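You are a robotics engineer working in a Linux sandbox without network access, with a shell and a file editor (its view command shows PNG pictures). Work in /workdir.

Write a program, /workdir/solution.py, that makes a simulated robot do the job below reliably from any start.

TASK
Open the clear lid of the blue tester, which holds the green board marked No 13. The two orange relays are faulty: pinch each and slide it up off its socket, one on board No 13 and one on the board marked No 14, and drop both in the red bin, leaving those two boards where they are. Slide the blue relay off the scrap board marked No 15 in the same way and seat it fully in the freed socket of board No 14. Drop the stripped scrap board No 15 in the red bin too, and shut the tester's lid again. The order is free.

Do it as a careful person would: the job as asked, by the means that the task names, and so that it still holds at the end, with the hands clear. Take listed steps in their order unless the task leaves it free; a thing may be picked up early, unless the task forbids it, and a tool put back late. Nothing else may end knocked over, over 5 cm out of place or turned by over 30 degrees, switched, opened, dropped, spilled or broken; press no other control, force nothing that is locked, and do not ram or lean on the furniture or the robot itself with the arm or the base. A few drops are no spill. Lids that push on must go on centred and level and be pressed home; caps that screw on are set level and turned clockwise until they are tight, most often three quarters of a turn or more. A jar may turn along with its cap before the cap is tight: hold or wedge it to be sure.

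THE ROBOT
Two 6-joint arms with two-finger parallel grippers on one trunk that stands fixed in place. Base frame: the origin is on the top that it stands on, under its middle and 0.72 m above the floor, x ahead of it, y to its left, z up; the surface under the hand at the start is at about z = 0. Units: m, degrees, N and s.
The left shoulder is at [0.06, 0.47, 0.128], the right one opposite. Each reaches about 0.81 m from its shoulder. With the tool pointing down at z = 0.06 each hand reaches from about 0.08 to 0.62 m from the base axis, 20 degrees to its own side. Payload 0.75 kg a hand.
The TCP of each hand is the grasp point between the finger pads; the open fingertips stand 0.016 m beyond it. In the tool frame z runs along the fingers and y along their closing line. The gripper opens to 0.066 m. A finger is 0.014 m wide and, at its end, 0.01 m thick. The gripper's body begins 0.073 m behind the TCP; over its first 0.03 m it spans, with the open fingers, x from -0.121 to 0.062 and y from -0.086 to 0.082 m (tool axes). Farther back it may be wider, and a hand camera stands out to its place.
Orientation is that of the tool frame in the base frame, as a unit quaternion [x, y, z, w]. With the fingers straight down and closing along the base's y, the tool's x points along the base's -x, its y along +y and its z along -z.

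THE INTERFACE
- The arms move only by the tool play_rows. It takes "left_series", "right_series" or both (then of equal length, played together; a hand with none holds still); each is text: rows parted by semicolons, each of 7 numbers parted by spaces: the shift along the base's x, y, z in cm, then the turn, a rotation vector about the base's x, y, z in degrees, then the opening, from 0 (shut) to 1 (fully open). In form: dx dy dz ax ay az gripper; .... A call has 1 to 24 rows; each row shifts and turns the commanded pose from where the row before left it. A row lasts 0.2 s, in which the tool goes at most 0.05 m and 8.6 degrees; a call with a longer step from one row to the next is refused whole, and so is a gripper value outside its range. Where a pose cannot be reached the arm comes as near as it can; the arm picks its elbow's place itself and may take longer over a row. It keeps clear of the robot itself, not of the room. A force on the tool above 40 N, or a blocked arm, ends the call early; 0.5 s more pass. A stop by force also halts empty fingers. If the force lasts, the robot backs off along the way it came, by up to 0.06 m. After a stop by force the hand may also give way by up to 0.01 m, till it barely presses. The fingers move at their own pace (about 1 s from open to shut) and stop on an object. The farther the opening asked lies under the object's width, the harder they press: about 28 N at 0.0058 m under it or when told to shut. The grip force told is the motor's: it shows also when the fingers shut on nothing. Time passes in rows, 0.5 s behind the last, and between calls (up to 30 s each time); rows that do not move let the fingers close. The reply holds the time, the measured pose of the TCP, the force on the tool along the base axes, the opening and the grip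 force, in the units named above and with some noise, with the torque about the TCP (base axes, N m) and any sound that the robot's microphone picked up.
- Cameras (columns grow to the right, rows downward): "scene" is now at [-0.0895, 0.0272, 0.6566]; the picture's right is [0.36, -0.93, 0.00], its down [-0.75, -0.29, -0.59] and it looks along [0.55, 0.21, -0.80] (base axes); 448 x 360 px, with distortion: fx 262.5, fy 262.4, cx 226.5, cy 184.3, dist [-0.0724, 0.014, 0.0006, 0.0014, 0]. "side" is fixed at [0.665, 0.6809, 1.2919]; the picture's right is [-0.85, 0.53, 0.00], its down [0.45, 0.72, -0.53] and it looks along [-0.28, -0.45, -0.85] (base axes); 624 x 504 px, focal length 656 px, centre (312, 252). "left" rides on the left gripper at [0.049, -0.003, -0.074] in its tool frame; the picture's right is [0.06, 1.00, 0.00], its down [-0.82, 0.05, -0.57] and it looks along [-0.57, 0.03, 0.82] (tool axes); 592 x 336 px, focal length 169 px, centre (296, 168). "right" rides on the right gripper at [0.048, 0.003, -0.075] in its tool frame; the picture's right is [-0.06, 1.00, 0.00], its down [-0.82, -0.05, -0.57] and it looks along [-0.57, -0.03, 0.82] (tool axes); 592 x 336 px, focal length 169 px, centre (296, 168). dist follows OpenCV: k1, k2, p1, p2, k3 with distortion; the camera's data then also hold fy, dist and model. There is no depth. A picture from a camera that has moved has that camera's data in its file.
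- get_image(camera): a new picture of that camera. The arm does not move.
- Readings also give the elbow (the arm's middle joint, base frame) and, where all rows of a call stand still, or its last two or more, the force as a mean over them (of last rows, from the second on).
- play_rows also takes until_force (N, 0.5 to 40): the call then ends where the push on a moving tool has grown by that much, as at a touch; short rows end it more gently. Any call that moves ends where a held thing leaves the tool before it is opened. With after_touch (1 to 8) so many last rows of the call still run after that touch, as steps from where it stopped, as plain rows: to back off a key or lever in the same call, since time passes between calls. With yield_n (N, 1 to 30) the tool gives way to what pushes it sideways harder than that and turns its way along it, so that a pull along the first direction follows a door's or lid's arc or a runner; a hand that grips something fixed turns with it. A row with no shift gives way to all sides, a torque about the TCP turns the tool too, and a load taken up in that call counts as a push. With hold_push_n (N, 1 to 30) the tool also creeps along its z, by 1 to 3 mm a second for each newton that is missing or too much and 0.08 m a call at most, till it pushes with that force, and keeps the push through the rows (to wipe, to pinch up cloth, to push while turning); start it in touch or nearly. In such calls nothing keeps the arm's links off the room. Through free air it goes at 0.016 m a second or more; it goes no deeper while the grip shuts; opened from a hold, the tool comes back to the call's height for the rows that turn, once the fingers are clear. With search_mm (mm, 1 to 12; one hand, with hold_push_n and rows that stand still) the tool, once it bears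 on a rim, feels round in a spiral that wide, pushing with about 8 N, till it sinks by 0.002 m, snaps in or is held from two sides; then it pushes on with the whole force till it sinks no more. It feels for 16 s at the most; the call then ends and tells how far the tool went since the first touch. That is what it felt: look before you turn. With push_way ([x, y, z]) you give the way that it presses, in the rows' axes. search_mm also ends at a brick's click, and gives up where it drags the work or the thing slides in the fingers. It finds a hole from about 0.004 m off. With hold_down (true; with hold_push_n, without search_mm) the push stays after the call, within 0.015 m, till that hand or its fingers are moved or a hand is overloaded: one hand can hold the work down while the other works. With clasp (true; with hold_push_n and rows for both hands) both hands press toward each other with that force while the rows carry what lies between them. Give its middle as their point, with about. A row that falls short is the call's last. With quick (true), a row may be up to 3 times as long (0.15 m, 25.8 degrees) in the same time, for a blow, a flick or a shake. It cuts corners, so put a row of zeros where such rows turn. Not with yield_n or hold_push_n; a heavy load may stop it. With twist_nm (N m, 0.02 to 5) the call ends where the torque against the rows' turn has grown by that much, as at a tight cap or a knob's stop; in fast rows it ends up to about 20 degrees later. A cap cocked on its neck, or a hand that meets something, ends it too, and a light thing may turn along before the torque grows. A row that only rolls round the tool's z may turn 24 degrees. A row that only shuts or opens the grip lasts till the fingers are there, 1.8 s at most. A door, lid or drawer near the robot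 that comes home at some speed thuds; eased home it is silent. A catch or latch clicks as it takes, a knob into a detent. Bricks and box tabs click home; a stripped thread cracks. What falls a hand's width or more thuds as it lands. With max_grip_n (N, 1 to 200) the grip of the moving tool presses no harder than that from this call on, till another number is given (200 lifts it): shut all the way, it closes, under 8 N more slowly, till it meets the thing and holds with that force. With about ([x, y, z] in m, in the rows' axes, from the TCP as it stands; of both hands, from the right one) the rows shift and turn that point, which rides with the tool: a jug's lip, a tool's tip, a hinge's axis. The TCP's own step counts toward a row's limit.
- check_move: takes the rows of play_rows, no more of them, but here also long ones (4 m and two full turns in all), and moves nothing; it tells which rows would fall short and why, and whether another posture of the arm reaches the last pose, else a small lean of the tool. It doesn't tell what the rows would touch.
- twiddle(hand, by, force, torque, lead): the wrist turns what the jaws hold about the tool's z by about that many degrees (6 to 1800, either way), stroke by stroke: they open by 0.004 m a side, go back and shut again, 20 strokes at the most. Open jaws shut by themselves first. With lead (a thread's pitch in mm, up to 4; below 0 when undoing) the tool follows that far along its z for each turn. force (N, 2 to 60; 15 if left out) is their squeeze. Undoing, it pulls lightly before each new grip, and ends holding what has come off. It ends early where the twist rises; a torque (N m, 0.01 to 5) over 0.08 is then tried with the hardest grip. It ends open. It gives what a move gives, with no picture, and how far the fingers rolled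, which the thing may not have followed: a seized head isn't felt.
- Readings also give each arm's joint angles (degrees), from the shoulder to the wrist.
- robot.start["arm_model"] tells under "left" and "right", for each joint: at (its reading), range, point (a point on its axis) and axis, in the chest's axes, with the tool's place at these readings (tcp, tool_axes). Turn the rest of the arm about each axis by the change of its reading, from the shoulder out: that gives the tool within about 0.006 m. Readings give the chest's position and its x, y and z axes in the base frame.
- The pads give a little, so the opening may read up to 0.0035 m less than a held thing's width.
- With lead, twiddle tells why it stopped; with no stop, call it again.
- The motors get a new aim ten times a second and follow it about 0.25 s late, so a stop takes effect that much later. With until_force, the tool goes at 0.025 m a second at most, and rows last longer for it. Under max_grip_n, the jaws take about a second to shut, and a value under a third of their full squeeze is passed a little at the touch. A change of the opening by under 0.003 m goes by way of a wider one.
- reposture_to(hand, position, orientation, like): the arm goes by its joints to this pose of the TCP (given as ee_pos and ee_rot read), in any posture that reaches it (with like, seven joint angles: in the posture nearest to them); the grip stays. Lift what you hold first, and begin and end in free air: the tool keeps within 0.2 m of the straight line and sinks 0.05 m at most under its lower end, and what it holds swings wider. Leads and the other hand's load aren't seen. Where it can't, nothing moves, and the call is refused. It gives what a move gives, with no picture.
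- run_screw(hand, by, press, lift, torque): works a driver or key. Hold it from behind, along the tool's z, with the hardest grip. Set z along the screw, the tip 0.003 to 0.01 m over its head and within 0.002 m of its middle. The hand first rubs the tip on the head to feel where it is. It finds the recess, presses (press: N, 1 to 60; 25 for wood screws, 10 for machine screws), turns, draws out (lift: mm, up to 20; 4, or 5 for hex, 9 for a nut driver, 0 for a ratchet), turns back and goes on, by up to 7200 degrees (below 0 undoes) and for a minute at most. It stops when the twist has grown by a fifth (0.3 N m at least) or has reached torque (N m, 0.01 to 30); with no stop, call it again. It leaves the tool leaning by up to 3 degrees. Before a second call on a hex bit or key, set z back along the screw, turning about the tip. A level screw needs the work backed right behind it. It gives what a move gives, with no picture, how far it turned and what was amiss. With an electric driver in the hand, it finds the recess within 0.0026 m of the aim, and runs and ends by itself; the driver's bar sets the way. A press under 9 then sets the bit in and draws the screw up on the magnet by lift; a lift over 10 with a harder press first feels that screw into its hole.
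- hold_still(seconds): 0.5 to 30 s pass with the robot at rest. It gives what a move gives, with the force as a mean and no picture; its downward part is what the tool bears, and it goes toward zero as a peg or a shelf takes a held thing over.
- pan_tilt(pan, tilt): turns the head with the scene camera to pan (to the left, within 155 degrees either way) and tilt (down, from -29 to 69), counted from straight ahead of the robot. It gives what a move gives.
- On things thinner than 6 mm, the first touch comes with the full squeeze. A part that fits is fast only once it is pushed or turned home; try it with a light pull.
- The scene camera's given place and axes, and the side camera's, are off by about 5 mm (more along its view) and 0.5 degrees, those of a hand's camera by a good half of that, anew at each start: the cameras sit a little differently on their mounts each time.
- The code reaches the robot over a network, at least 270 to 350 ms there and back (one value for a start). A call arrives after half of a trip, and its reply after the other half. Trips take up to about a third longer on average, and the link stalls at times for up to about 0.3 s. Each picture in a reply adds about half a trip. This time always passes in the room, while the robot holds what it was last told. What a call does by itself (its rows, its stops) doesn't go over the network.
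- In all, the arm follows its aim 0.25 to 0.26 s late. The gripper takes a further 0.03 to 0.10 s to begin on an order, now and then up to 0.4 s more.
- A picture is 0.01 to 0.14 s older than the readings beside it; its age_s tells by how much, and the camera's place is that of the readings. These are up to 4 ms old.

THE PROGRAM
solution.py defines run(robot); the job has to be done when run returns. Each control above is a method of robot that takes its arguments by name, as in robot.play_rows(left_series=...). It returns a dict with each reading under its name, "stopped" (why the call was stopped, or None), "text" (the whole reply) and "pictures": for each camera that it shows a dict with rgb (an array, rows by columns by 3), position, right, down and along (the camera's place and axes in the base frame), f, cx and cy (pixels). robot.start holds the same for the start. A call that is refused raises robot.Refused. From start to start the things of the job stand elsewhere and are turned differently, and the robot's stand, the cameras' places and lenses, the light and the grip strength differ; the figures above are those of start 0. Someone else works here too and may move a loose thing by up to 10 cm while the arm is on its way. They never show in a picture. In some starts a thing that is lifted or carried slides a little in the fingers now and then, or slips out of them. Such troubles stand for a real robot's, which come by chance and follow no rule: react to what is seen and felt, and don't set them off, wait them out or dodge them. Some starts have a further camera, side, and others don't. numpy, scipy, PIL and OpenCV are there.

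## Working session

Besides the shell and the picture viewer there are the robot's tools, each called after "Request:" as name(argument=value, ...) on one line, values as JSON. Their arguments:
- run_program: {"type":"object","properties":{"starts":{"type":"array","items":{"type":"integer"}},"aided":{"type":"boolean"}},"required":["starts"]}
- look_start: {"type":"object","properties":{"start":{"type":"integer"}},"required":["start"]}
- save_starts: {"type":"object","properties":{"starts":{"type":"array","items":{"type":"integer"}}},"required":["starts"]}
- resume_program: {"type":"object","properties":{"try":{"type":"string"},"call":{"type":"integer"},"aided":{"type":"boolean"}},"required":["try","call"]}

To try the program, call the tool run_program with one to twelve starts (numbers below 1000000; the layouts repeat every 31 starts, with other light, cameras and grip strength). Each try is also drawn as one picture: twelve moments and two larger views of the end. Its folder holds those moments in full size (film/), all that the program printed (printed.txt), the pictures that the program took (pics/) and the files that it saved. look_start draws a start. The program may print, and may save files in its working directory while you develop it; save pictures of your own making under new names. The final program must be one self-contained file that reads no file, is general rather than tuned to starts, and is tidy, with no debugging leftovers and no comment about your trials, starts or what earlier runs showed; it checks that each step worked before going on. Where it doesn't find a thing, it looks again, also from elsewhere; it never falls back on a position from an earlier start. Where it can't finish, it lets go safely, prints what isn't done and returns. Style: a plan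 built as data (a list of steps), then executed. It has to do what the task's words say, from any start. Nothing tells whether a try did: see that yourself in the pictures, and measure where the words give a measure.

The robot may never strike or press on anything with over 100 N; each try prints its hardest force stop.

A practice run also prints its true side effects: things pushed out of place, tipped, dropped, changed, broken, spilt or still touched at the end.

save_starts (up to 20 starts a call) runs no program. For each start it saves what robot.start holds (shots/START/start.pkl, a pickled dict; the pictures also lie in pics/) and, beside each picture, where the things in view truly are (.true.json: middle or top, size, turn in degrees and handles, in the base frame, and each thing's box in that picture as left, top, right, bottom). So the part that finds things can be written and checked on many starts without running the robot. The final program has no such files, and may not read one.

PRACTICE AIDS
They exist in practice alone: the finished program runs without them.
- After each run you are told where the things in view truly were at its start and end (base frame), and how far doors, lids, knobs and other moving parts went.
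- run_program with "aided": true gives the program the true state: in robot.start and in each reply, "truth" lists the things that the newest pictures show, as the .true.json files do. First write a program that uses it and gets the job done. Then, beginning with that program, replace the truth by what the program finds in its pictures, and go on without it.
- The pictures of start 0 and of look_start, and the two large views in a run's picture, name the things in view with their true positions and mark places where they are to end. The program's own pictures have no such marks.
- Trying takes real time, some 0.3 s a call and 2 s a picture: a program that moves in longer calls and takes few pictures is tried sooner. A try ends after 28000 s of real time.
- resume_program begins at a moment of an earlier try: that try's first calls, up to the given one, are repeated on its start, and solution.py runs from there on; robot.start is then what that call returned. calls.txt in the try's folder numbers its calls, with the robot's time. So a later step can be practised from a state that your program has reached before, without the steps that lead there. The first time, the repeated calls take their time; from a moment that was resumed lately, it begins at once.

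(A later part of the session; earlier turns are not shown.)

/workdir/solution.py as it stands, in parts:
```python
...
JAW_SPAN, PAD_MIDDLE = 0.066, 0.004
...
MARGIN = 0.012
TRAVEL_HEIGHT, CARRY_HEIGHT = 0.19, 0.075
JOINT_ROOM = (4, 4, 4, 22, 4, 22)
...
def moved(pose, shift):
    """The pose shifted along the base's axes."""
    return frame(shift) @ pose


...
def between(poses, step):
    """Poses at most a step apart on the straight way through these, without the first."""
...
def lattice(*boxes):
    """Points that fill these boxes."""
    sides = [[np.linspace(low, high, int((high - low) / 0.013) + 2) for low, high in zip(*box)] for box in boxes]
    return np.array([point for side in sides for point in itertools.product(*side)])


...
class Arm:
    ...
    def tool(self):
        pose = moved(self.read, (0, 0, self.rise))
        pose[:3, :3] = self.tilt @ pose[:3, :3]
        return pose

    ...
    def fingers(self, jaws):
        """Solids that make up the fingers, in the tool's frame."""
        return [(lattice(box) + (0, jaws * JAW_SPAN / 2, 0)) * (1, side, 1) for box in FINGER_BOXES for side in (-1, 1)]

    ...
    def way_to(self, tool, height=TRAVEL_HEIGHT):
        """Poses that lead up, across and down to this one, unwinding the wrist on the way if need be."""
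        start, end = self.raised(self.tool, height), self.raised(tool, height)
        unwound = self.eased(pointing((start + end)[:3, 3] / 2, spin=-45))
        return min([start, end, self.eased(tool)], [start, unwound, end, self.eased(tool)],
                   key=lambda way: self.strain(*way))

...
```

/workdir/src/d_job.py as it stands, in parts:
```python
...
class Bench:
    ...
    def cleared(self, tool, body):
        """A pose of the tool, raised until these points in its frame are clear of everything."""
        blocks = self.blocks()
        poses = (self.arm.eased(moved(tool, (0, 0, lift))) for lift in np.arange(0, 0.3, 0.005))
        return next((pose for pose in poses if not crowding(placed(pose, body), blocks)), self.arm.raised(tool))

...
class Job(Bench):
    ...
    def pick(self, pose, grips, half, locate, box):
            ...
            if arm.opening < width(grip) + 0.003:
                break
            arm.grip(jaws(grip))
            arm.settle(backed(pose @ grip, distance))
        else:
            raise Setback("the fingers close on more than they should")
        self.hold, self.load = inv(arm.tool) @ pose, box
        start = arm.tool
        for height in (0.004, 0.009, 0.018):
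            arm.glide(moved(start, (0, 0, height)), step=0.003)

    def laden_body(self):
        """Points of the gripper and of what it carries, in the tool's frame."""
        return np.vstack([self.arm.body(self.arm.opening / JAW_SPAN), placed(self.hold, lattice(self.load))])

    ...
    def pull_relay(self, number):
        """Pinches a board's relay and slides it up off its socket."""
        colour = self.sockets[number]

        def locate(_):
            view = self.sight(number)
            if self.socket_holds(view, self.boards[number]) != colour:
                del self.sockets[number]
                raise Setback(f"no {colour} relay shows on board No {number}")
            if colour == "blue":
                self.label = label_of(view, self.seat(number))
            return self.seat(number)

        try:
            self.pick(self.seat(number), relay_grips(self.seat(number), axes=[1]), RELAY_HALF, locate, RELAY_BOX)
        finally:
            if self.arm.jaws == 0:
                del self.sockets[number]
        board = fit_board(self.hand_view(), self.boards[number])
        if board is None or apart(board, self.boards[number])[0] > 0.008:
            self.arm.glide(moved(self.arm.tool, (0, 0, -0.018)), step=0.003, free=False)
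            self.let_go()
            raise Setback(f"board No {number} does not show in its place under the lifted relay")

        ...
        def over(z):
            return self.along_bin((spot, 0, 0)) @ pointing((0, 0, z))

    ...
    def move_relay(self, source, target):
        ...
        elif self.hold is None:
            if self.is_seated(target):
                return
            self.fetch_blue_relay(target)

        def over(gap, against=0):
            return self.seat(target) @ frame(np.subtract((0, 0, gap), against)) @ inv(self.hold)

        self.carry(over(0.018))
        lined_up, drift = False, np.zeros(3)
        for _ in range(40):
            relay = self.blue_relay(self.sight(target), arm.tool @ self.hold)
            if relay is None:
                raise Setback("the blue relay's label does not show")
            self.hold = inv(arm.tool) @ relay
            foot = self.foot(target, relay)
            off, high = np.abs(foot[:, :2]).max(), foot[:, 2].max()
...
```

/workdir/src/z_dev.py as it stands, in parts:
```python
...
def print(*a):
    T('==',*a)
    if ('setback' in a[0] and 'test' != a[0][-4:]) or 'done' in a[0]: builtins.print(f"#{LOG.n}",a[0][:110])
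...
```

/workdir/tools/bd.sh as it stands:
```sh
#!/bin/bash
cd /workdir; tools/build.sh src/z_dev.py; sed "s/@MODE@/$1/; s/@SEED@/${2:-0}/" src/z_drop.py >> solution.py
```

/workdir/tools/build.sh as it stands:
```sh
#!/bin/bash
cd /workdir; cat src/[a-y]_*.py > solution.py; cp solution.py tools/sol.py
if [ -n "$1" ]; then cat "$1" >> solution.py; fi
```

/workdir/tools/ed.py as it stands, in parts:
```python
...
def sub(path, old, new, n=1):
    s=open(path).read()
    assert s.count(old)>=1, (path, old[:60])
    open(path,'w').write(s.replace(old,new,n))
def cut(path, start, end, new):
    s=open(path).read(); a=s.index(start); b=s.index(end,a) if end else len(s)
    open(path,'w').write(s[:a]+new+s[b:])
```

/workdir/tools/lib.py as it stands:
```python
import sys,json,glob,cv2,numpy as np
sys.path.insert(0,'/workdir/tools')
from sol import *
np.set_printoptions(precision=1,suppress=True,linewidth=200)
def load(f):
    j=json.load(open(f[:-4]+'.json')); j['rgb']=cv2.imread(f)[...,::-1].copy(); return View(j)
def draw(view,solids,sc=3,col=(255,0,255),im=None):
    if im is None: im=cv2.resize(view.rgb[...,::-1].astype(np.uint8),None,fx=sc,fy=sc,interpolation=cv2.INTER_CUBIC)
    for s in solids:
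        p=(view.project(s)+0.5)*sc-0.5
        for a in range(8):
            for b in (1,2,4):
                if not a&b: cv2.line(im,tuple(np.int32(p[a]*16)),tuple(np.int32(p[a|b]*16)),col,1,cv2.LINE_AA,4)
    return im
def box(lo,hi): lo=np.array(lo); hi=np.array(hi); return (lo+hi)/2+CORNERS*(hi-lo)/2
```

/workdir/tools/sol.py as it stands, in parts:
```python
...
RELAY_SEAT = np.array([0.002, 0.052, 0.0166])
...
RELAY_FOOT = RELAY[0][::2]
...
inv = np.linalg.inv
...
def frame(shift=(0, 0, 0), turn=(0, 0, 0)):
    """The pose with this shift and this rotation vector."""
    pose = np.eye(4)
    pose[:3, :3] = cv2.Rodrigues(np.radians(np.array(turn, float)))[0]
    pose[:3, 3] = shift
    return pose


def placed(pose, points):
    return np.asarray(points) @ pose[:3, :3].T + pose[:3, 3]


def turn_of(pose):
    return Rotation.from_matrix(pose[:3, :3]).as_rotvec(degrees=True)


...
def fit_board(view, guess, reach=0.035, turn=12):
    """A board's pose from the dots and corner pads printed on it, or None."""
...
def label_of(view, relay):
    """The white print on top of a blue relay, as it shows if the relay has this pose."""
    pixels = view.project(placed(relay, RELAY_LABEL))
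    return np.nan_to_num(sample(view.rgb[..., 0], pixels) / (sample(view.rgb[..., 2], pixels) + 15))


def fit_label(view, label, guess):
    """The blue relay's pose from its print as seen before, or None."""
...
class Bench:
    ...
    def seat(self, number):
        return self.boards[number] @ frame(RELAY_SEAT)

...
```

View /workdir/view/a.png

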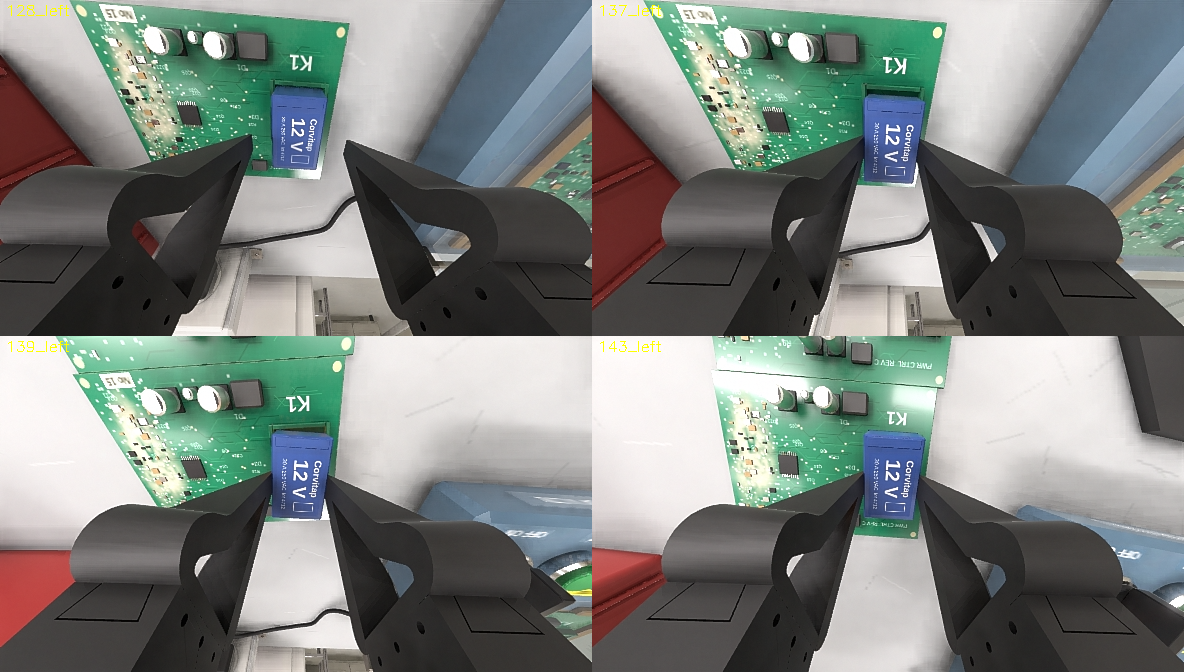

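```bash
cd /workdir; cat > /tmp/l2.py <<'EOF'
from lib import *
R='/workdir/runs/019_start58/pics/%s_left.png'
v=load(R%128); b=fit_board(v,frame((0.383,0.2,0))); seat=b@frame(RELAY_SEAT); lab=label_of(v,seat)
v=load(R%137); b=fit_board(v,b); seat=b@frame(RELAY_SEAT)
r=fit_label(v,lab,seat@frame((0,0,0.016)))
print((inv(seat)@r)[:3,3]*1000,turn_of(inv(seat)@r), b[:3,3]*1000)
EOF
tools/py /tmp/l2.py; grep -n "" runs/019_start58/calls.txt | sed -n '107,112p' | cut -c1-900; grep TEXT runs/019_start58/trace.txt | sed -n 1,20p | cut -c1-200
```

```text
107:107 265.3 s play_rows
108:108 268.0 s play_rows
109:109 268.4 s get_image
110:110 273.7 s play_rows
111:111 274.1 s get_image
112:112 281.5 s play_rowsTraceback (most recent call last):
  File "/tmp/l2.py", line 6, in <module>
    print((inv(seat)@r)[:3,3]*1000,turn_of(inv(seat)@r), b[:3,3]*1000)
           ~~~~~~~~~^~
ValueError: matmul: Input operand 1 does not have enough dimensions (has 0, gufunc core with signature (n?,k),(k,m?)->(n?,m?) requires 1)
```

```bash
cd /workdir; cat > /tmp/l2.py <<'EOF'
from lib import *
R='/workdir/runs/019_start58/pics/%s_left.png'
v=load(R%128); b=fit_board(v,frame((0.383,0.2,0))); seat=b@frame(RELAY_SEAT); lab=label_of(v,seat)
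v=load(R%137); b=fit_board(v,b); seat=b@frame(RELAY_SEAT)
for z in (0.016,0.010,0.004):
  for p in (0,-10,10):
    r=fit_label(v,lab,seat@frame((0,0,z),(0,p,0)))
    if r is not None: print(z,p,(inv(seat)@r)[:3,3]*1000,turn_of(inv(seat)@r), (placed(inv(seat)@r,RELAY_FOOT)-RELAY_FOOT)[:,2]*1000)
EOF
tools/py /tmp/l2.py
```

```text
0.016 -10 [0.5 0.  3.2] [ 0.  -7.3 -0.3] [0.2 0.2 6.5 6.5]
0.01 0 [0.5 0.1 3.2] [ 0.1 -7.2 -0.3] [0.2 0.2 6.4 6.5]
0.01 -10 [0.5 0.1 3.2] [ 0.2 -7.2 -0.3] [0.2 0.3 6.4 6.5]
0.004 0 [0.4 0.  3.3] [ 0.  -7.1 -0.3] [0.3 0.3 6.5 6.5]
0.004 -10 [0.5 0.  3.2] [ 0.1 -7.3 -0.3] [0.1 0.1 6.4 6.5]
0.004 10 [0.5 0.1 3.2] [ 0.3 -7.2 -0.3] [0.1 0.3 6.4 6.5]
```

```bash
cd /workdir; cat > /tmp/e7.py <<'EOF'
from ed import *
sub(H,"TRAVEL_HEIGHT, CARRY_HEIGHT = 0.19, 0.075","TRAVEL_HEIGHT, CARRY_HEIGHT = 0.19, 0.068\n# How far a gripped thing is lifted straight up, and how far it may slide down in the fingers.\nLIFT, SAG = 0.04, 0.012")
sub(J,"for height in (0.004, 0.009, 0.018):","for height in (0.004, 0.009, LIFT):")
sub(J,"moved(self.arm.tool, (0, 0, -0.018))","moved(self.arm.tool, (0, 0, -LIFT))")
cut(J,"    def laden_body(self):","        ramps =",'''    def laden_body(self, sag=0.0):
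        """Points of the gripper and of what it carries, in the tool's frame."""
        load = placed(self.hold, lattice(self.load)) + (0, 0, sag)
        return np.vstack([self.arm.body(self.arm.opening / JAW_SPAN), load])

    def carry(self, goal):
        """Takes the carried thing to a pose of the tool, low over the bench and over what stands on it."""
        arm, body = self.arm, self.laden_body(SAG)
        way = [moved(tool, (0, 0, CARRY_HEIGHT - tool[2, 3])) for tool in (arm.tool, *arm.way_to(goal, 0)[1:])]
        way = [way[0], *between(way, 0.02)]
        lifts = np.array([self.cleared(tool, body)[2, 3] - CARRY_HEIGHT for tool in way])
''')
sub(J,"self.carry(over(0.018))","self.carry(over(0.03))")
EOF
tools/py /tmp/e7.py; sed -n '/def carry(self/,/def carry_over_bin/p' src/d_job.py;  tools/build.sh src/z_dev.py; python -c "import ast;ast.parse(open('solution.py').read())"; for d in runs/019*; do echo $d $(grep -c "watch_bin True" $d/trace.txt) $(grep see_bin $d/trace.txt | awk '{print $4}'); done
```

```text
    def carry(self, goal):
        """Takes the carried thing to a pose of the tool, low over the bench and over what stands on it."""
        arm, body = self.arm, self.laden_body(SAG)
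        way = [moved(tool, (0, 0, CARRY_HEIGHT - tool[2, 3])) for tool in (arm.tool, *arm.way_to(goal, 0)[1:])]
        way = [way[0], *between(way, 0.02)]
        lifts = np.array([self.cleared(tool, body)[2, 3] - CARRY_HEIGHT for tool in way])
        ramps = 0.025 * (np.abs(np.arange(len(way)) - np.arange(len(way))[:, None]) - 1).clip(0)
        way = [arm.eased(moved(tool, (0, 0, lift))) for tool, lift in zip(way, (lifts - ramps).max(1))]
        way.append(arm.eased(goal))
        arm.glide(*(arm.way_to(goal) if arm.strain(*way) else way))

    def set_down(self, tool):
        """Puts the carried thing on the nearest spot with room to grip it again, the tool turned like this one."""
        arm, blocks = self.arm, self.blocks()[1:]
        tool = moved(tool, -tool[:3, 3])
        tool[2, 3] = -placed(tool @ self.hold, lattice(self.load))[:, 2].min()
        room = np.vstack([placed(tool, self.laden_body()), placed(tool, arm.body(1.0)), lattice(ELBOW_ROOM),
                          placed(pointing((0.01, 0, 0.03), lean=15), arm.body(1.0))])
        spot = min(SPOTS, key=lambda spot: 50 * crowding(room + spot, blocks) + norm(spot - arm.tool[:3, 3]))
        self.carry(moved(tool, spot + (0, 0, 0.02)))
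        arm.glide(moved(tool, spot), step=0.004, free=False)
        self.let_go()
        arm.glide(backed(arm.tool, 0.05), step=0.015)

    def carry_over_bin(self, aim):
runs/019_start43 1 0.24 0.70 0.72 1.17 0.69 0.75 1.05 0.77 0.72
runs/019_start48 1 1.00 0.80 0.76 1.03 0.80 0.66 1.03 0.82 0.73
runs/019_start49 1 1.00 0.41 0.80 1.02 0.96 0.91 1.00 0.83 0.91
runs/019_start50 1 0.84 0.86 0.81 1.02 0.60 0.94 1.00 0.65 0.95
runs/019_start51 1 0.83 0.92 0.90 1.02 0.75 0.98 1.00 0.85 0.98
runs/019_start52 2 0.82 0.77 0.77 1.00 0.73 0.70 1.00 0.81 0.76
runs/019_start53 1 1.04 0.94 0.84 0.96 0.98 0.87 1.04 0.97 0.86
runs/019_start54 1 1.13 0.77 0.74 1.15 0.78 0.73 1.08 0.88 0.63
runs/019_start55 1 1.00 0.76 0.85 1.04 0.75 0.85 1.07 0.74 0.84
runs/019_start56 1 0.99 0.76 0.77 0.96 0.75 0.74 1.08 0.64 0.62
runs/019_start57 1 0.95 0.70 0.79 1.02 0.81 0.78 1.00 0.91 0.75
runs/019_start58 1 0.24 0.79 0.70 1.05 0.74 0.74 0.52 0.77 0.73
```

```bash
cd /workdir; tools/bd.sh blue 1; python -c "import ast;ast.parse(open('solution.py').read())"
```

```text
(no output)
```

Request:
run_program(starts=[58,1,7,10,14,21], aided=true)

```text
start 58: the program ran to its end; ended at 780 s after 342 calls; force stops 0; side effects: none; picture: runs/020_start58/film.png
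truly, at the start (base frame, m): tester lid middle [0.386, 0.47, 0.089], turned to -0.0 degrees (shut 0.0, open 85.0); relay middle [0.392, 0.522, 0.069], turned -90.0 degrees; reject bin middle [0.462, -0.004, 0.063], turned 94.0 degrees; relay middle [0.222, 0.252, 0.017], turned -90.0 degrees; relay middle [0.382, 0.252, 0.017], turned -90.0 degrees; relay socket of board No 14 top [0.222, 0.252, 0.002], turned -90.0 degrees; circuit board middle [0.38, 0.2, 0.01], turned -90.0 degrees; lid middle [0.43, -0.42, 0.236], turned -90.0 degrees; deionised water bottle middle [0.43, -0.42, 0.122], turned -90.0 degrees; tester power switch middle [0.267, 0.385, 0.071], turned to 0.0 degrees (shut 0.0, open 90.0); tester start button middle [0.267, 0.435, 0.061], slid to -0.0 (shut 0.0, open 0.004); circuit board middle [0.39, 0.47, 0.062], turned -90.0 degrees; board tester middle [0.355, 0.47, 0.035], turned -90.0 degrees; antistatic brush middle [0.27, -0.45, 0.018], turned -90.0 degrees; circuit board middle [0.435, -0.61, 0.064], turned -90.0 degrees; spare gripper jaw middle [0.26, -0.36, 0.006], turned -90.0 degrees
truly, at the end (base frame, m): tester lid middle [0.386, 0.47, 0.089], turned to -0.0 degrees (shut 0.0, open 85.0); relay middle [0.392, 0.522, 0.069], turned -90.0 degrees; reject bin middle [0.462, -0.004, 0.063], turned 94.0 degrees; relay middle [0.417, -0.031, 0.02], turned 36.0 degrees; relay middle [0.221, 0.25, 0.017], turned -90.0 degrees; relay socket of board No 14 top [0.22, 0.251, 0.002], turned -90.0 degrees; circuit board middle [0.379, 0.2, 0.01], turned -90.0 degrees; lid middle [0.43, -0.42, 0.236], turned -90.0 degrees; tester power switch middle [0.267, 0.385, 0.071], turned to 0.0 degrees (shut 0.0, open 90.0); deionised water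 bottle middle [0.43, -0.42, 0.122], turned -90.0 degrees; tester start button middle [0.267, 0.435, 0.061], slid to -0.0 (shut 0.0, open 0.004); antistatic brush middle [0.27, -0.45, 0.018], turned -90.0 degrees; circuit board middle [0.219, 0.199, 0.01], turned -90.0 degrees; circuit board middle [0.435, -0.61, 0.064], turned -90.0 degrees; spare gripper jaw middle [0.26, -0.36, 0.006], turned -90.0 degrees; circuit board middle [0.39, 0.47, 0.062], turned -90.0 degrees
truly, parts that move: tester lid turns from 0 (shut) to 85 (open) degrees: -0 at the start, -0 to -0 on the way, -0 at the end; tester power switch turns from 0 (shut) to 90 (open) degrees: 0 at the start, 0 to 0 on the way, 0 at the end; tester start button slides from 0 (shut) to 4 (open) mm: -0 at the start, -0 to -0 on the way, -0 at the end; loader magazine door turns from 0 (shut) to 90 (open) degrees: 0 at the start, 0 to 0 on the way, 0 at the end
#55 REL 0.89 z0.08 [0.417, -0.031, 0.02]36.0/90 [0.432, 0.303, 0.016]-110.0/90
#113 REL 0.88 z0.08 [0.417, -0.031, 0.02]36.0/90 [0.305, 0.254, 0.018]61.0/90
#318   setback: the blue relay does not go into the socket
#342 All done.

start 1: the program ran to its end; ended at 265 s after 124 calls; force stops 0; side effects: none; picture: runs/020_start1/film.png
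truly, at the start (base frame, m): tester lid middle [0.386, 0.37, 0.089], turned to -0.0 degrees (shut 0.0, open 85.0); relay middle [0.392, 0.422, 0.069], turned -90.0 degrees; reject bin middle [0.335, -0.09, 0.063], turned 100.0 degrees; relay middle [0.222, 0.152, 0.017], turned -90.0 degrees; relay middle [0.382, 0.152, 0.017], turned -90.0 degrees; relay socket of board No 14 top [0.222, 0.152, 0.002], turned -90.0 degrees; circuit board middle [0.38, 0.1, 0.01], turned -90.0 degrees; lid middle [0.43, -0.52, 0.236], turned -90.0 degrees; deionised water bottle middle [0.43, -0.52, 0.122], turned -90.0 degrees; tester power switch middle [0.267, 0.285, 0.071], turned to 0.0 degrees (shut 0.0, open 90.0); tester start button middle [0.267, 0.335, 0.061], slid to -0.0 (shut 0.0, open 0.004); circuit board middle [0.39, 0.37, 0.062], turned -90.0 degrees; board tester middle [0.355, 0.37, 0.035], turned -90.0 degrees; antistatic brush middle [0.27, -0.55, 0.018], turned -90.0 degrees; spare gripper jaw middle [0.26, -0.46, 0.006], turned -90.0 degrees; stock bin middle [0.315, -0.295, 0.063], turned -90.0 degrees
truly, at the end (base frame, m): tester lid middle [0.386, 0.37, 0.089], turned to -0.0 degrees (shut 0.0, open 85.0); relay middle [0.392, 0.422, 0.069], turned -90.0 degrees; reject bin middle [0.335, -0.09, 0.063], turned 100.0 degrees; relay middle [0.342, -0.105, 0.019], turned -45.0 degrees; relay middle [0.223, 0.151, 0.017], turned -90.0 degrees; relay socket of board No 14 top [0.222, 0.152, 0.002], turned -90.0 degrees; circuit board middle [0.38, 0.1, 0.01], turned -90.0 degrees; lid middle [0.43, -0.52, 0.236], turned -90.0 degrees; tester power switch middle [0.267, 0.285, 0.071], turned to 0.0 degrees (shut 0.0, open 90.0); tester start button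 middle [0.267, 0.335, 0.061], slid to -0.0 (shut 0.0, open 0.004); deionised water bottle middle [0.43, -0.52, 0.122], turned -90.0 degrees; circuit board middle [0.39, 0.37, 0.062], turned -90.0 degrees; board tester middle [0.355, 0.37, 0.035], turned -90.0 degrees; antistatic brush middle [0.27, -0.55, 0.018], turned -90.0 degrees; spare gripper jaw middle [0.26, -0.46, 0.006], turned -90.0 degrees; stock bin middle [0.315, -0.295, 0.063], turned -90.0 degrees
truly, parts that move: tester lid turns from 0 (shut) to 85 (open) degrees: -0 at the start, -0 to -0 on the way, -0 at the end; tester power switch turns from 0 (shut) to 90 (open) degrees: 0 at the start, 0 to 0 on the way, 0 at the end; tester start button slides from 0 (shut) to 4 (open) mm: -0 at the start, -0 to -0 on the way, -0 at the end
#54 REL 0.64 z0.06 [0.342, -0.105, 0.019]-45.0/0 [0.309, 0.149, 0.016]-94.0/3
#82 REL 0.75 z0.06 [0.342, -0.105, 0.019]-45.0/0 [0.321, 0.157, 0.017]-80.0/4
#124 All done.

start 7: the program ran to its end; ended at 273 s after 125 calls; force stops 0; side effects: none; picture: runs/020_start7/film.png
truly, at the start (base frame, m): tester lid middle [0.386, 0.42, 0.089], turned to -0.0 degrees (shut 0.0, open 85.0); relay middle [0.392, 0.472, 0.069], turned -90.0 degrees; reject bin middle [0.221, -0.049, 0.063], turned 74.0 degrees; relay middle [0.222, 0.202, 0.017], turned -90.0 degrees; relay middle [0.382, 0.202, 0.017], turned -90.0 degrees; relay socket of board No 14 top [0.222, 0.202, 0.002], turned -90.0 degrees; circuit board middle [0.38, 0.15, 0.01], turned -90.0 degrees; lid middle [0.43, -0.47, 0.236], turned -90.0 degrees; deionised water bottle middle [0.43, -0.47, 0.122], turned -90.0 degrees; tester start button middle [0.267, 0.385, 0.061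], slid to -0.0 (shut 0.0, open 0.004); tester power switch middle [0.267, 0.335, 0.071], turned to 0.0 degrees (shut 0.0, open 90.0); antistatic brush middle [0.27, -0.5, 0.018], turned -90.0 degrees; circuit board middle [0.39, 0.42, 0.062], turned -90.0 degrees; spare gripper jaw middle [0.26, -0.41, 0.006], turned -90.0 degrees; board tester middle [0.355, 0.42, 0.035], turned -90.0 degrees; circuit board middle [0.435, -0.66, 0.064], turned -90.0 degrees
truly, at the end (base frame, m): tester lid middle [0.386, 0.42, 0.089], turned to -0.0 degrees (shut 0.0, open 85.0); relay middle [0.392, 0.472, 0.069], turned -90.0 degrees; reject bin middle [0.221, -0.049, 0.063], turned 74.0 degrees; relay middle [0.191, -0.041, 0.019], turned -106.0 degrees; relay middle [0.22, 0.201, 0.017], turned -89.0 degrees; relay socket of board No 14 top [0.22, 0.201, 0.002], turned -89.0 degrees; circuit board middle [0.379, 0.151, 0.01], turned -90.0 degrees; lid middle [0.43, -0.47, 0.236], turned -90.0 degrees; tester power switch middle [0.267, 0.335, 0.071], turned to 0.0 degrees (shut 0.0, open 90.0); tester start button middle [0.267, 0.385, 0.061], slid to -0.0 (shut 0.0, open 0.004); deionised water bottle middle [0.43, -0.47, 0.122], turned -90.0 degrees; antistatic brush middle [0.27, -0.5, 0.018], turned -90.0 degrees; circuit board middle [0.39, 0.42, 0.062], turned -90.0 degrees; board tester middle [0.355, 0.42, 0.035], turned -90.0 degrees; spare gripper jaw middle [0.26, -0.41, 0.006], turned -90.0 degrees; circuit board middle [0.218, 0.149, 0.01], turned -89.0 degrees
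truly, parts that move: tester lid turns from 0 (shut) to 85 (open) degrees: -0 at the start, -0 to -0 on the way, -0 at the end; tester start button slides from 0 (shut) to 4 (open) mm: -0 at the start, -0 to -0 on the way, -0 at the end; tester power switch turns from 0 (shut) to 90 (open) degrees: 0 at the start, 0 to 0 on the way, 0 at the end
#52 REL 0.40 z0.07 [0.191, -0.041, 0.019]-106.0/0 [0.274, 0.233, 0.017]-144.0/3
#81 REL 0.09 z0.06 [0.191, -0.041, 0.019]-106.0/0 [0.231, 0.201, 0.021]-91.0/9
#125 All done.

start 10: the program ran to its end; ended at 2510 s after 1204 calls; force stops 1, the hardest at 48 N; side effects: none; picture: runs/020_start10/film.png
truly, at the start (base frame, m): tester lid middle [0.386, 0.42, 0.089], turned to -0.0 degrees (shut 0.0, open 85.0); relay middle [0.392, 0.472, 0.069], turned -90.0 degrees; reject bin middle [0.252, -0.057, 0.063], turned 90.0 degrees; relay middle [0.222, 0.202, 0.017], turned -90.0 degrees; relay middle [0.382, 0.202, 0.017], turned -90.0 degrees; relay socket of board No 14 top [0.222, 0.202, 0.002], turned -90.0 degrees; circuit board middle [0.38, 0.15, 0.01], turned -90.0 degrees; lid middle [0.43, -0.47, 0.236], turned -90.0 degrees; deionised water bottle middle [0.43, -0.47, 0.122], turned -90.0 degrees; tester power switch middle [0.267, 0.335, 0.071], turned to 0.0 degrees (shut 0.0, open 90.0); tester start button middle [0.267, 0.385, 0.061], slid to -0.0 (shut 0.0, open 0.004); circuit board middle [0.39, 0.42, 0.062], turned -90.0 degrees; antistatic brush middle [0.27, -0.5, 0.018], turned -90.0 degrees; board tester middle [0.355, 0.42, 0.035], turned -90.0 degrees; spare gripper jaw middle [0.26, -0.41, 0.006], turned -90.0 degrees; circuit board middle [0.435, -0.66, 0.064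], turned -90.0 degrees
truly, at the end (base frame, m): tester lid middle [0.386, 0.42, 0.089], turned to -0.0 degrees (shut 0.0, open 85.0); relay middle [0.392, 0.472, 0.069], turned -90.0 degrees; reject bin middle [0.252, -0.057, 0.063], turned 90.0 degrees; relay middle [0.215, -0.057, 0.019], turned -91.0 degrees; relay middle [0.22, 0.199, 0.017], turned -90.0 degrees; relay socket of board No 14 top [0.22, 0.2, 0.002], turned -90.0 degrees; circuit board middle [0.38, 0.15, 0.01], turned -90.0 degrees; lid middle [0.43, -0.47, 0.236], turned -90.0 degrees; tester power switch middle [0.267, 0.335, 0.071], turned to 0.0 degrees (shut 0.0, open 90.0); tester start button middle [0.267, 0.385, 0.061], slid to -0.0 (shut 0.0, open 0.004); deionised water bottle middle [0.43, -0.47, 0.122], turned -90.0 degrees; antistatic brush middle [0.27, -0.5, 0.018], turned -90.0 degrees; circuit board middle [0.39, 0.42, 0.062], turned -90.0 degrees; board tester middle [0.355, 0.42, 0.035], turned -90.0 degrees; spare gripper jaw middle [0.26, -0.41, 0.006], turned -90.0 degrees; circuit board middle [0.219, 0.148, 0.01], turned -90.0 degrees
truly, parts that move: tester lid turns from 0 (shut) to 85 (open) degrees: -0 at the start, -0 to -0 on the way, -0 at the end; tester power switch turns from 0 (shut) to 90 (open) degrees: 0 at the start, 0 to 0 on the way, 0 at the end; tester start button slides from 0 (shut) to 4 (open) mm: -0 at the start, -0 to -0 on the way, -0 at the end
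#51 REL 0.50 z0.07 [0.215, -0.057, 0.019]-91.0/0 [0.297, 0.185, 0.018]-57.0/90
#108 REL 0.11 z0.07 [0.215, -0.057, 0.019]-91.0/0 [0.272, 0.223, 0.019]85.0/10
#217   setback: the blue relay does not go into the socket
#300   setback: the blue relay does not go into the socket
#383   setback: the blue relay does not go into the socket
#466   setback: the blue relay does not go into the socket
#549   setback: the blue relay does not go into the socket
#632   setback: the blue relay does not go into the socket
#715   setback: the blue relay does not go into the socket
#798   setback: the blue relay does not go into the socket
#881   setback: the blue relay does not go into the socket
#964   setback: the blue relay does not go into the socket
#1047   setback: the blue relay does not go into the socket
#1130   setback: the blue relay does not go into the socket
#1156   setback: stopped in row 6 (left hand): the force on the tool passed its limit at 48 N (the readings are from
#1204 Not done: seat the blue relay on board No 14

start 14: the program ran to its end; ended at 315 s after 148 calls; force stops 0; side effects: none; picture: runs/020_start14/film.png
truly, at the start (base frame, m): tester lid middle [0.386, 0.37, 0.089], turned to -0.0 degrees (shut 0.0, open 85.0); relay middle [0.392, 0.422, 0.069], turned -90.0 degrees; reject bin middle [0.416, -0.1, 0.063], turned -107.0 degrees; relay middle [0.222, 0.152, 0.017], turned -90.0 degrees; relay middle [0.382, 0.152, 0.017], turned -90.0 degrees; relay socket of board No 14 top [0.222, 0.152, 0.002], turned -90.0 degrees; circuit board middle [0.38, 0.1, 0.01], turned -90.0 degrees; lid middle [0.43, -0.52, 0.236], turned -90.0 degrees; deionised water bottle middle [0.43, -0.52, 0.122], turned -90.0 degrees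; tester power switch middle [0.267, 0.285, 0.071], turned to 0.0 degrees (shut 0.0, open 90.0); tester start button middle [0.267, 0.335, 0.061], slid to -0.0 (shut 0.0, open 0.004); circuit board middle [0.39, 0.37, 0.062], turned -90.0 degrees; board tester middle [0.355, 0.37, 0.035], turned -90.0 degrees; antistatic brush middle [0.27, -0.55, 0.018], turned -90.0 degrees; spare gripper jaw middle [0.26, -0.46, 0.006], turned -90.0 degrees; stock bin middle [0.315, -0.295, 0.063], turned -90.0 degrees
truly, at the end (base frame, m): tester lid middle [0.386, 0.37, 0.089], turned to -0.0 degrees (shut 0.0, open 85.0); relay middle [0.392, 0.422, 0.069], turned -90.0 degrees; reject bin middle [0.416, -0.1, 0.063], turned -107.0 degrees; relay middle [0.388, -0.125, 0.019], turned 36.0 degrees; relay middle [0.222, 0.146, 0.017], turned -91.0 degrees; relay socket of board No 14 top [0.222, 0.146, 0.002], turned -92.0 degrees; circuit board middle [0.38, 0.1, 0.01], turned -90.0 degrees; lid middle [0.43, -0.52, 0.236], turned -90.0 degrees; tester power switch middle [0.267, 0.285, 0.071], turned to 0.0 degrees (shut 0.0, open 90.0); tester start button middle [0.267, 0.335, 0.061], slid to -0.0 (shut 0.0, open 0.004); deionised water bottle middle [0.43, -0.52, 0.122], turned -90.0 degrees; circuit board middle [0.39, 0.37, 0.062], turned -90.0 degrees; board tester middle [0.355, 0.37, 0.035], turned -90.0 degrees; antistatic brush middle [0.27, -0.55, 0.018], turned -90.0 degrees; spare gripper jaw middle [0.26, -0.46, 0.006], turned -90.0 degrees; stock bin middle [0.315, -0.295, 0.063], turned -90.0 degrees
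truly, parts that move: tester lid turns from 0 (shut) to 85 (open) degrees: -0 at the start, -0 to -0 on the way, -0 at the end; tester power switch turns from 0 (shut) to 90 (open) degrees: 0 at the start, 0 to 0 on the way, 0 at the end; tester start button slides from 0 (shut) to 4 (open) mm: -0 at the start, -0 to -0 on the way, -0 at the end; loader magazine door turns from 0 (shut) to 90 (open) degrees: 0 at the start, 0 to 0 on the way, 0 at the end
#59 REL 0.84 z0.07 [0.388, -0.125, 0.019]36.0/180 [0.322, 0.143, 0.02]-156.0/11
#88 REL 0.98 z0.06 [0.388, -0.125, 0.019]36.0/180 [0.324, 0.181, 0.017]-101.0/5
#148 All done.

start 21: the program ran to its end; ended at 506 s after 224 calls; force stops 0; side effects: none; picture: runs/020_start21/film.png
truly, at the start (base frame, m): tester lid middle [0.386, 0.42, 0.089], turned to -0.0 degrees (shut 0.0, open 85.0); relay middle [0.392, 0.472, 0.069], turned -90.0 degrees; reject bin middle [0.25, -0.056, 0.063], turned 88.0 degrees; relay middle [0.222, 0.202, 0.017], turned -90.0 degrees; relay middle [0.382, 0.202, 0.017], turned -90.0 degrees; relay socket of board No 14 top [0.222, 0.202, 0.002], turned -90.0 degrees; circuit board middle [0.38, 0.15, 0.01], turned -90.0 degrees; lid middle [0.43, -0.47, 0.236], turned -90.0 degrees; deionised water bottle middle [0.43, -0.47, 0.122], turned -90.0 degrees; tester power switch middle [0.267, 0.335, 0.071], turned to 0.0 degrees (shut 0.0, open 90.0); tester start button middle [0.267, 0.385, 0.061], slid to -0.0 (shut 0.0, open 0.004); circuit board middle [0.39, 0.42, 0.062], turned -90.0 degrees; board tester middle [0.355, 0.42, 0.035], turned -90.0 degrees; antistatic brush middle [0.27, -0.5, 0.018], turned -90.0 degrees; spare gripper jaw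 middle [0.26, -0.41, 0.006], turned -90.0 degrees; circuit board middle [0.435, -0.66, 0.064], turned -90.0 degrees
truly, at the end (base frame, m): tester lid middle [0.386, 0.42, 0.089], turned to -0.0 degrees (shut 0.0, open 85.0); relay middle [0.392, 0.472, 0.069], turned -90.0 degrees; reject bin middle [0.25, -0.056, 0.063], turned 88.0 degrees; relay middle [0.215, -0.051, 0.019], turned -84.0 degrees; relay middle [0.223, 0.2, 0.017], turned -90.0 degrees; relay socket of board No 14 top [0.222, 0.201, 0.002], turned -90.0 degrees; circuit board middle [0.38, 0.15, 0.01], turned -90.0 degrees; lid middle [0.43, -0.47, 0.236], turned -90.0 degrees; tester power switch middle [0.267, 0.335, 0.071], turned to 0.0 degrees (shut 0.0, open 90.0); tester start button middle [0.267, 0.385, 0.061], slid to -0.0 (shut 0.0, open 0.004); deionised water bottle middle [0.43, -0.47, 0.122], turned -90.0 degrees; antistatic brush middle [0.27, -0.5, 0.018], turned -90.0 degrees; circuit board middle [0.39, 0.42, 0.062], turned -90.0 degrees; board tester middle [0.355, 0.42, 0.035], turned -90.0 degrees; circuit board middle [0.22, 0.149, 0.01], turned -90.0 degrees; spare gripper jaw middle [0.26, -0.41, 0.006], turned -90.0 degrees
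truly, parts that move: tester lid turns from 0 (shut) to 85 (open) degrees: -0 at the start, -0 to -0 on the way, -0 at the end; tester power switch turns from 0 (shut) to 90 (open) degrees: 0 at the start, 0 to 0 on the way, 0 at the end; tester start button slides from 0 (shut) to 4 (open) mm: -0 at the start, -0 to -0 on the way, -0 at the end
#53 REL 0.99 z0.07 [0.215, -0.051, 0.019]-84.0/0 [0.365, 0.2, 0.022]0.0/90
#80   setback: stopped in row 18 (left hand): the held thing left the tool; the commanded pose is now the measured
#180 REL 0.08 z0.06 [0.215, -0.051, 0.019]-84.0/0 [0.227, 0.213, 0.023]-147.0/0
#224 All done.
```

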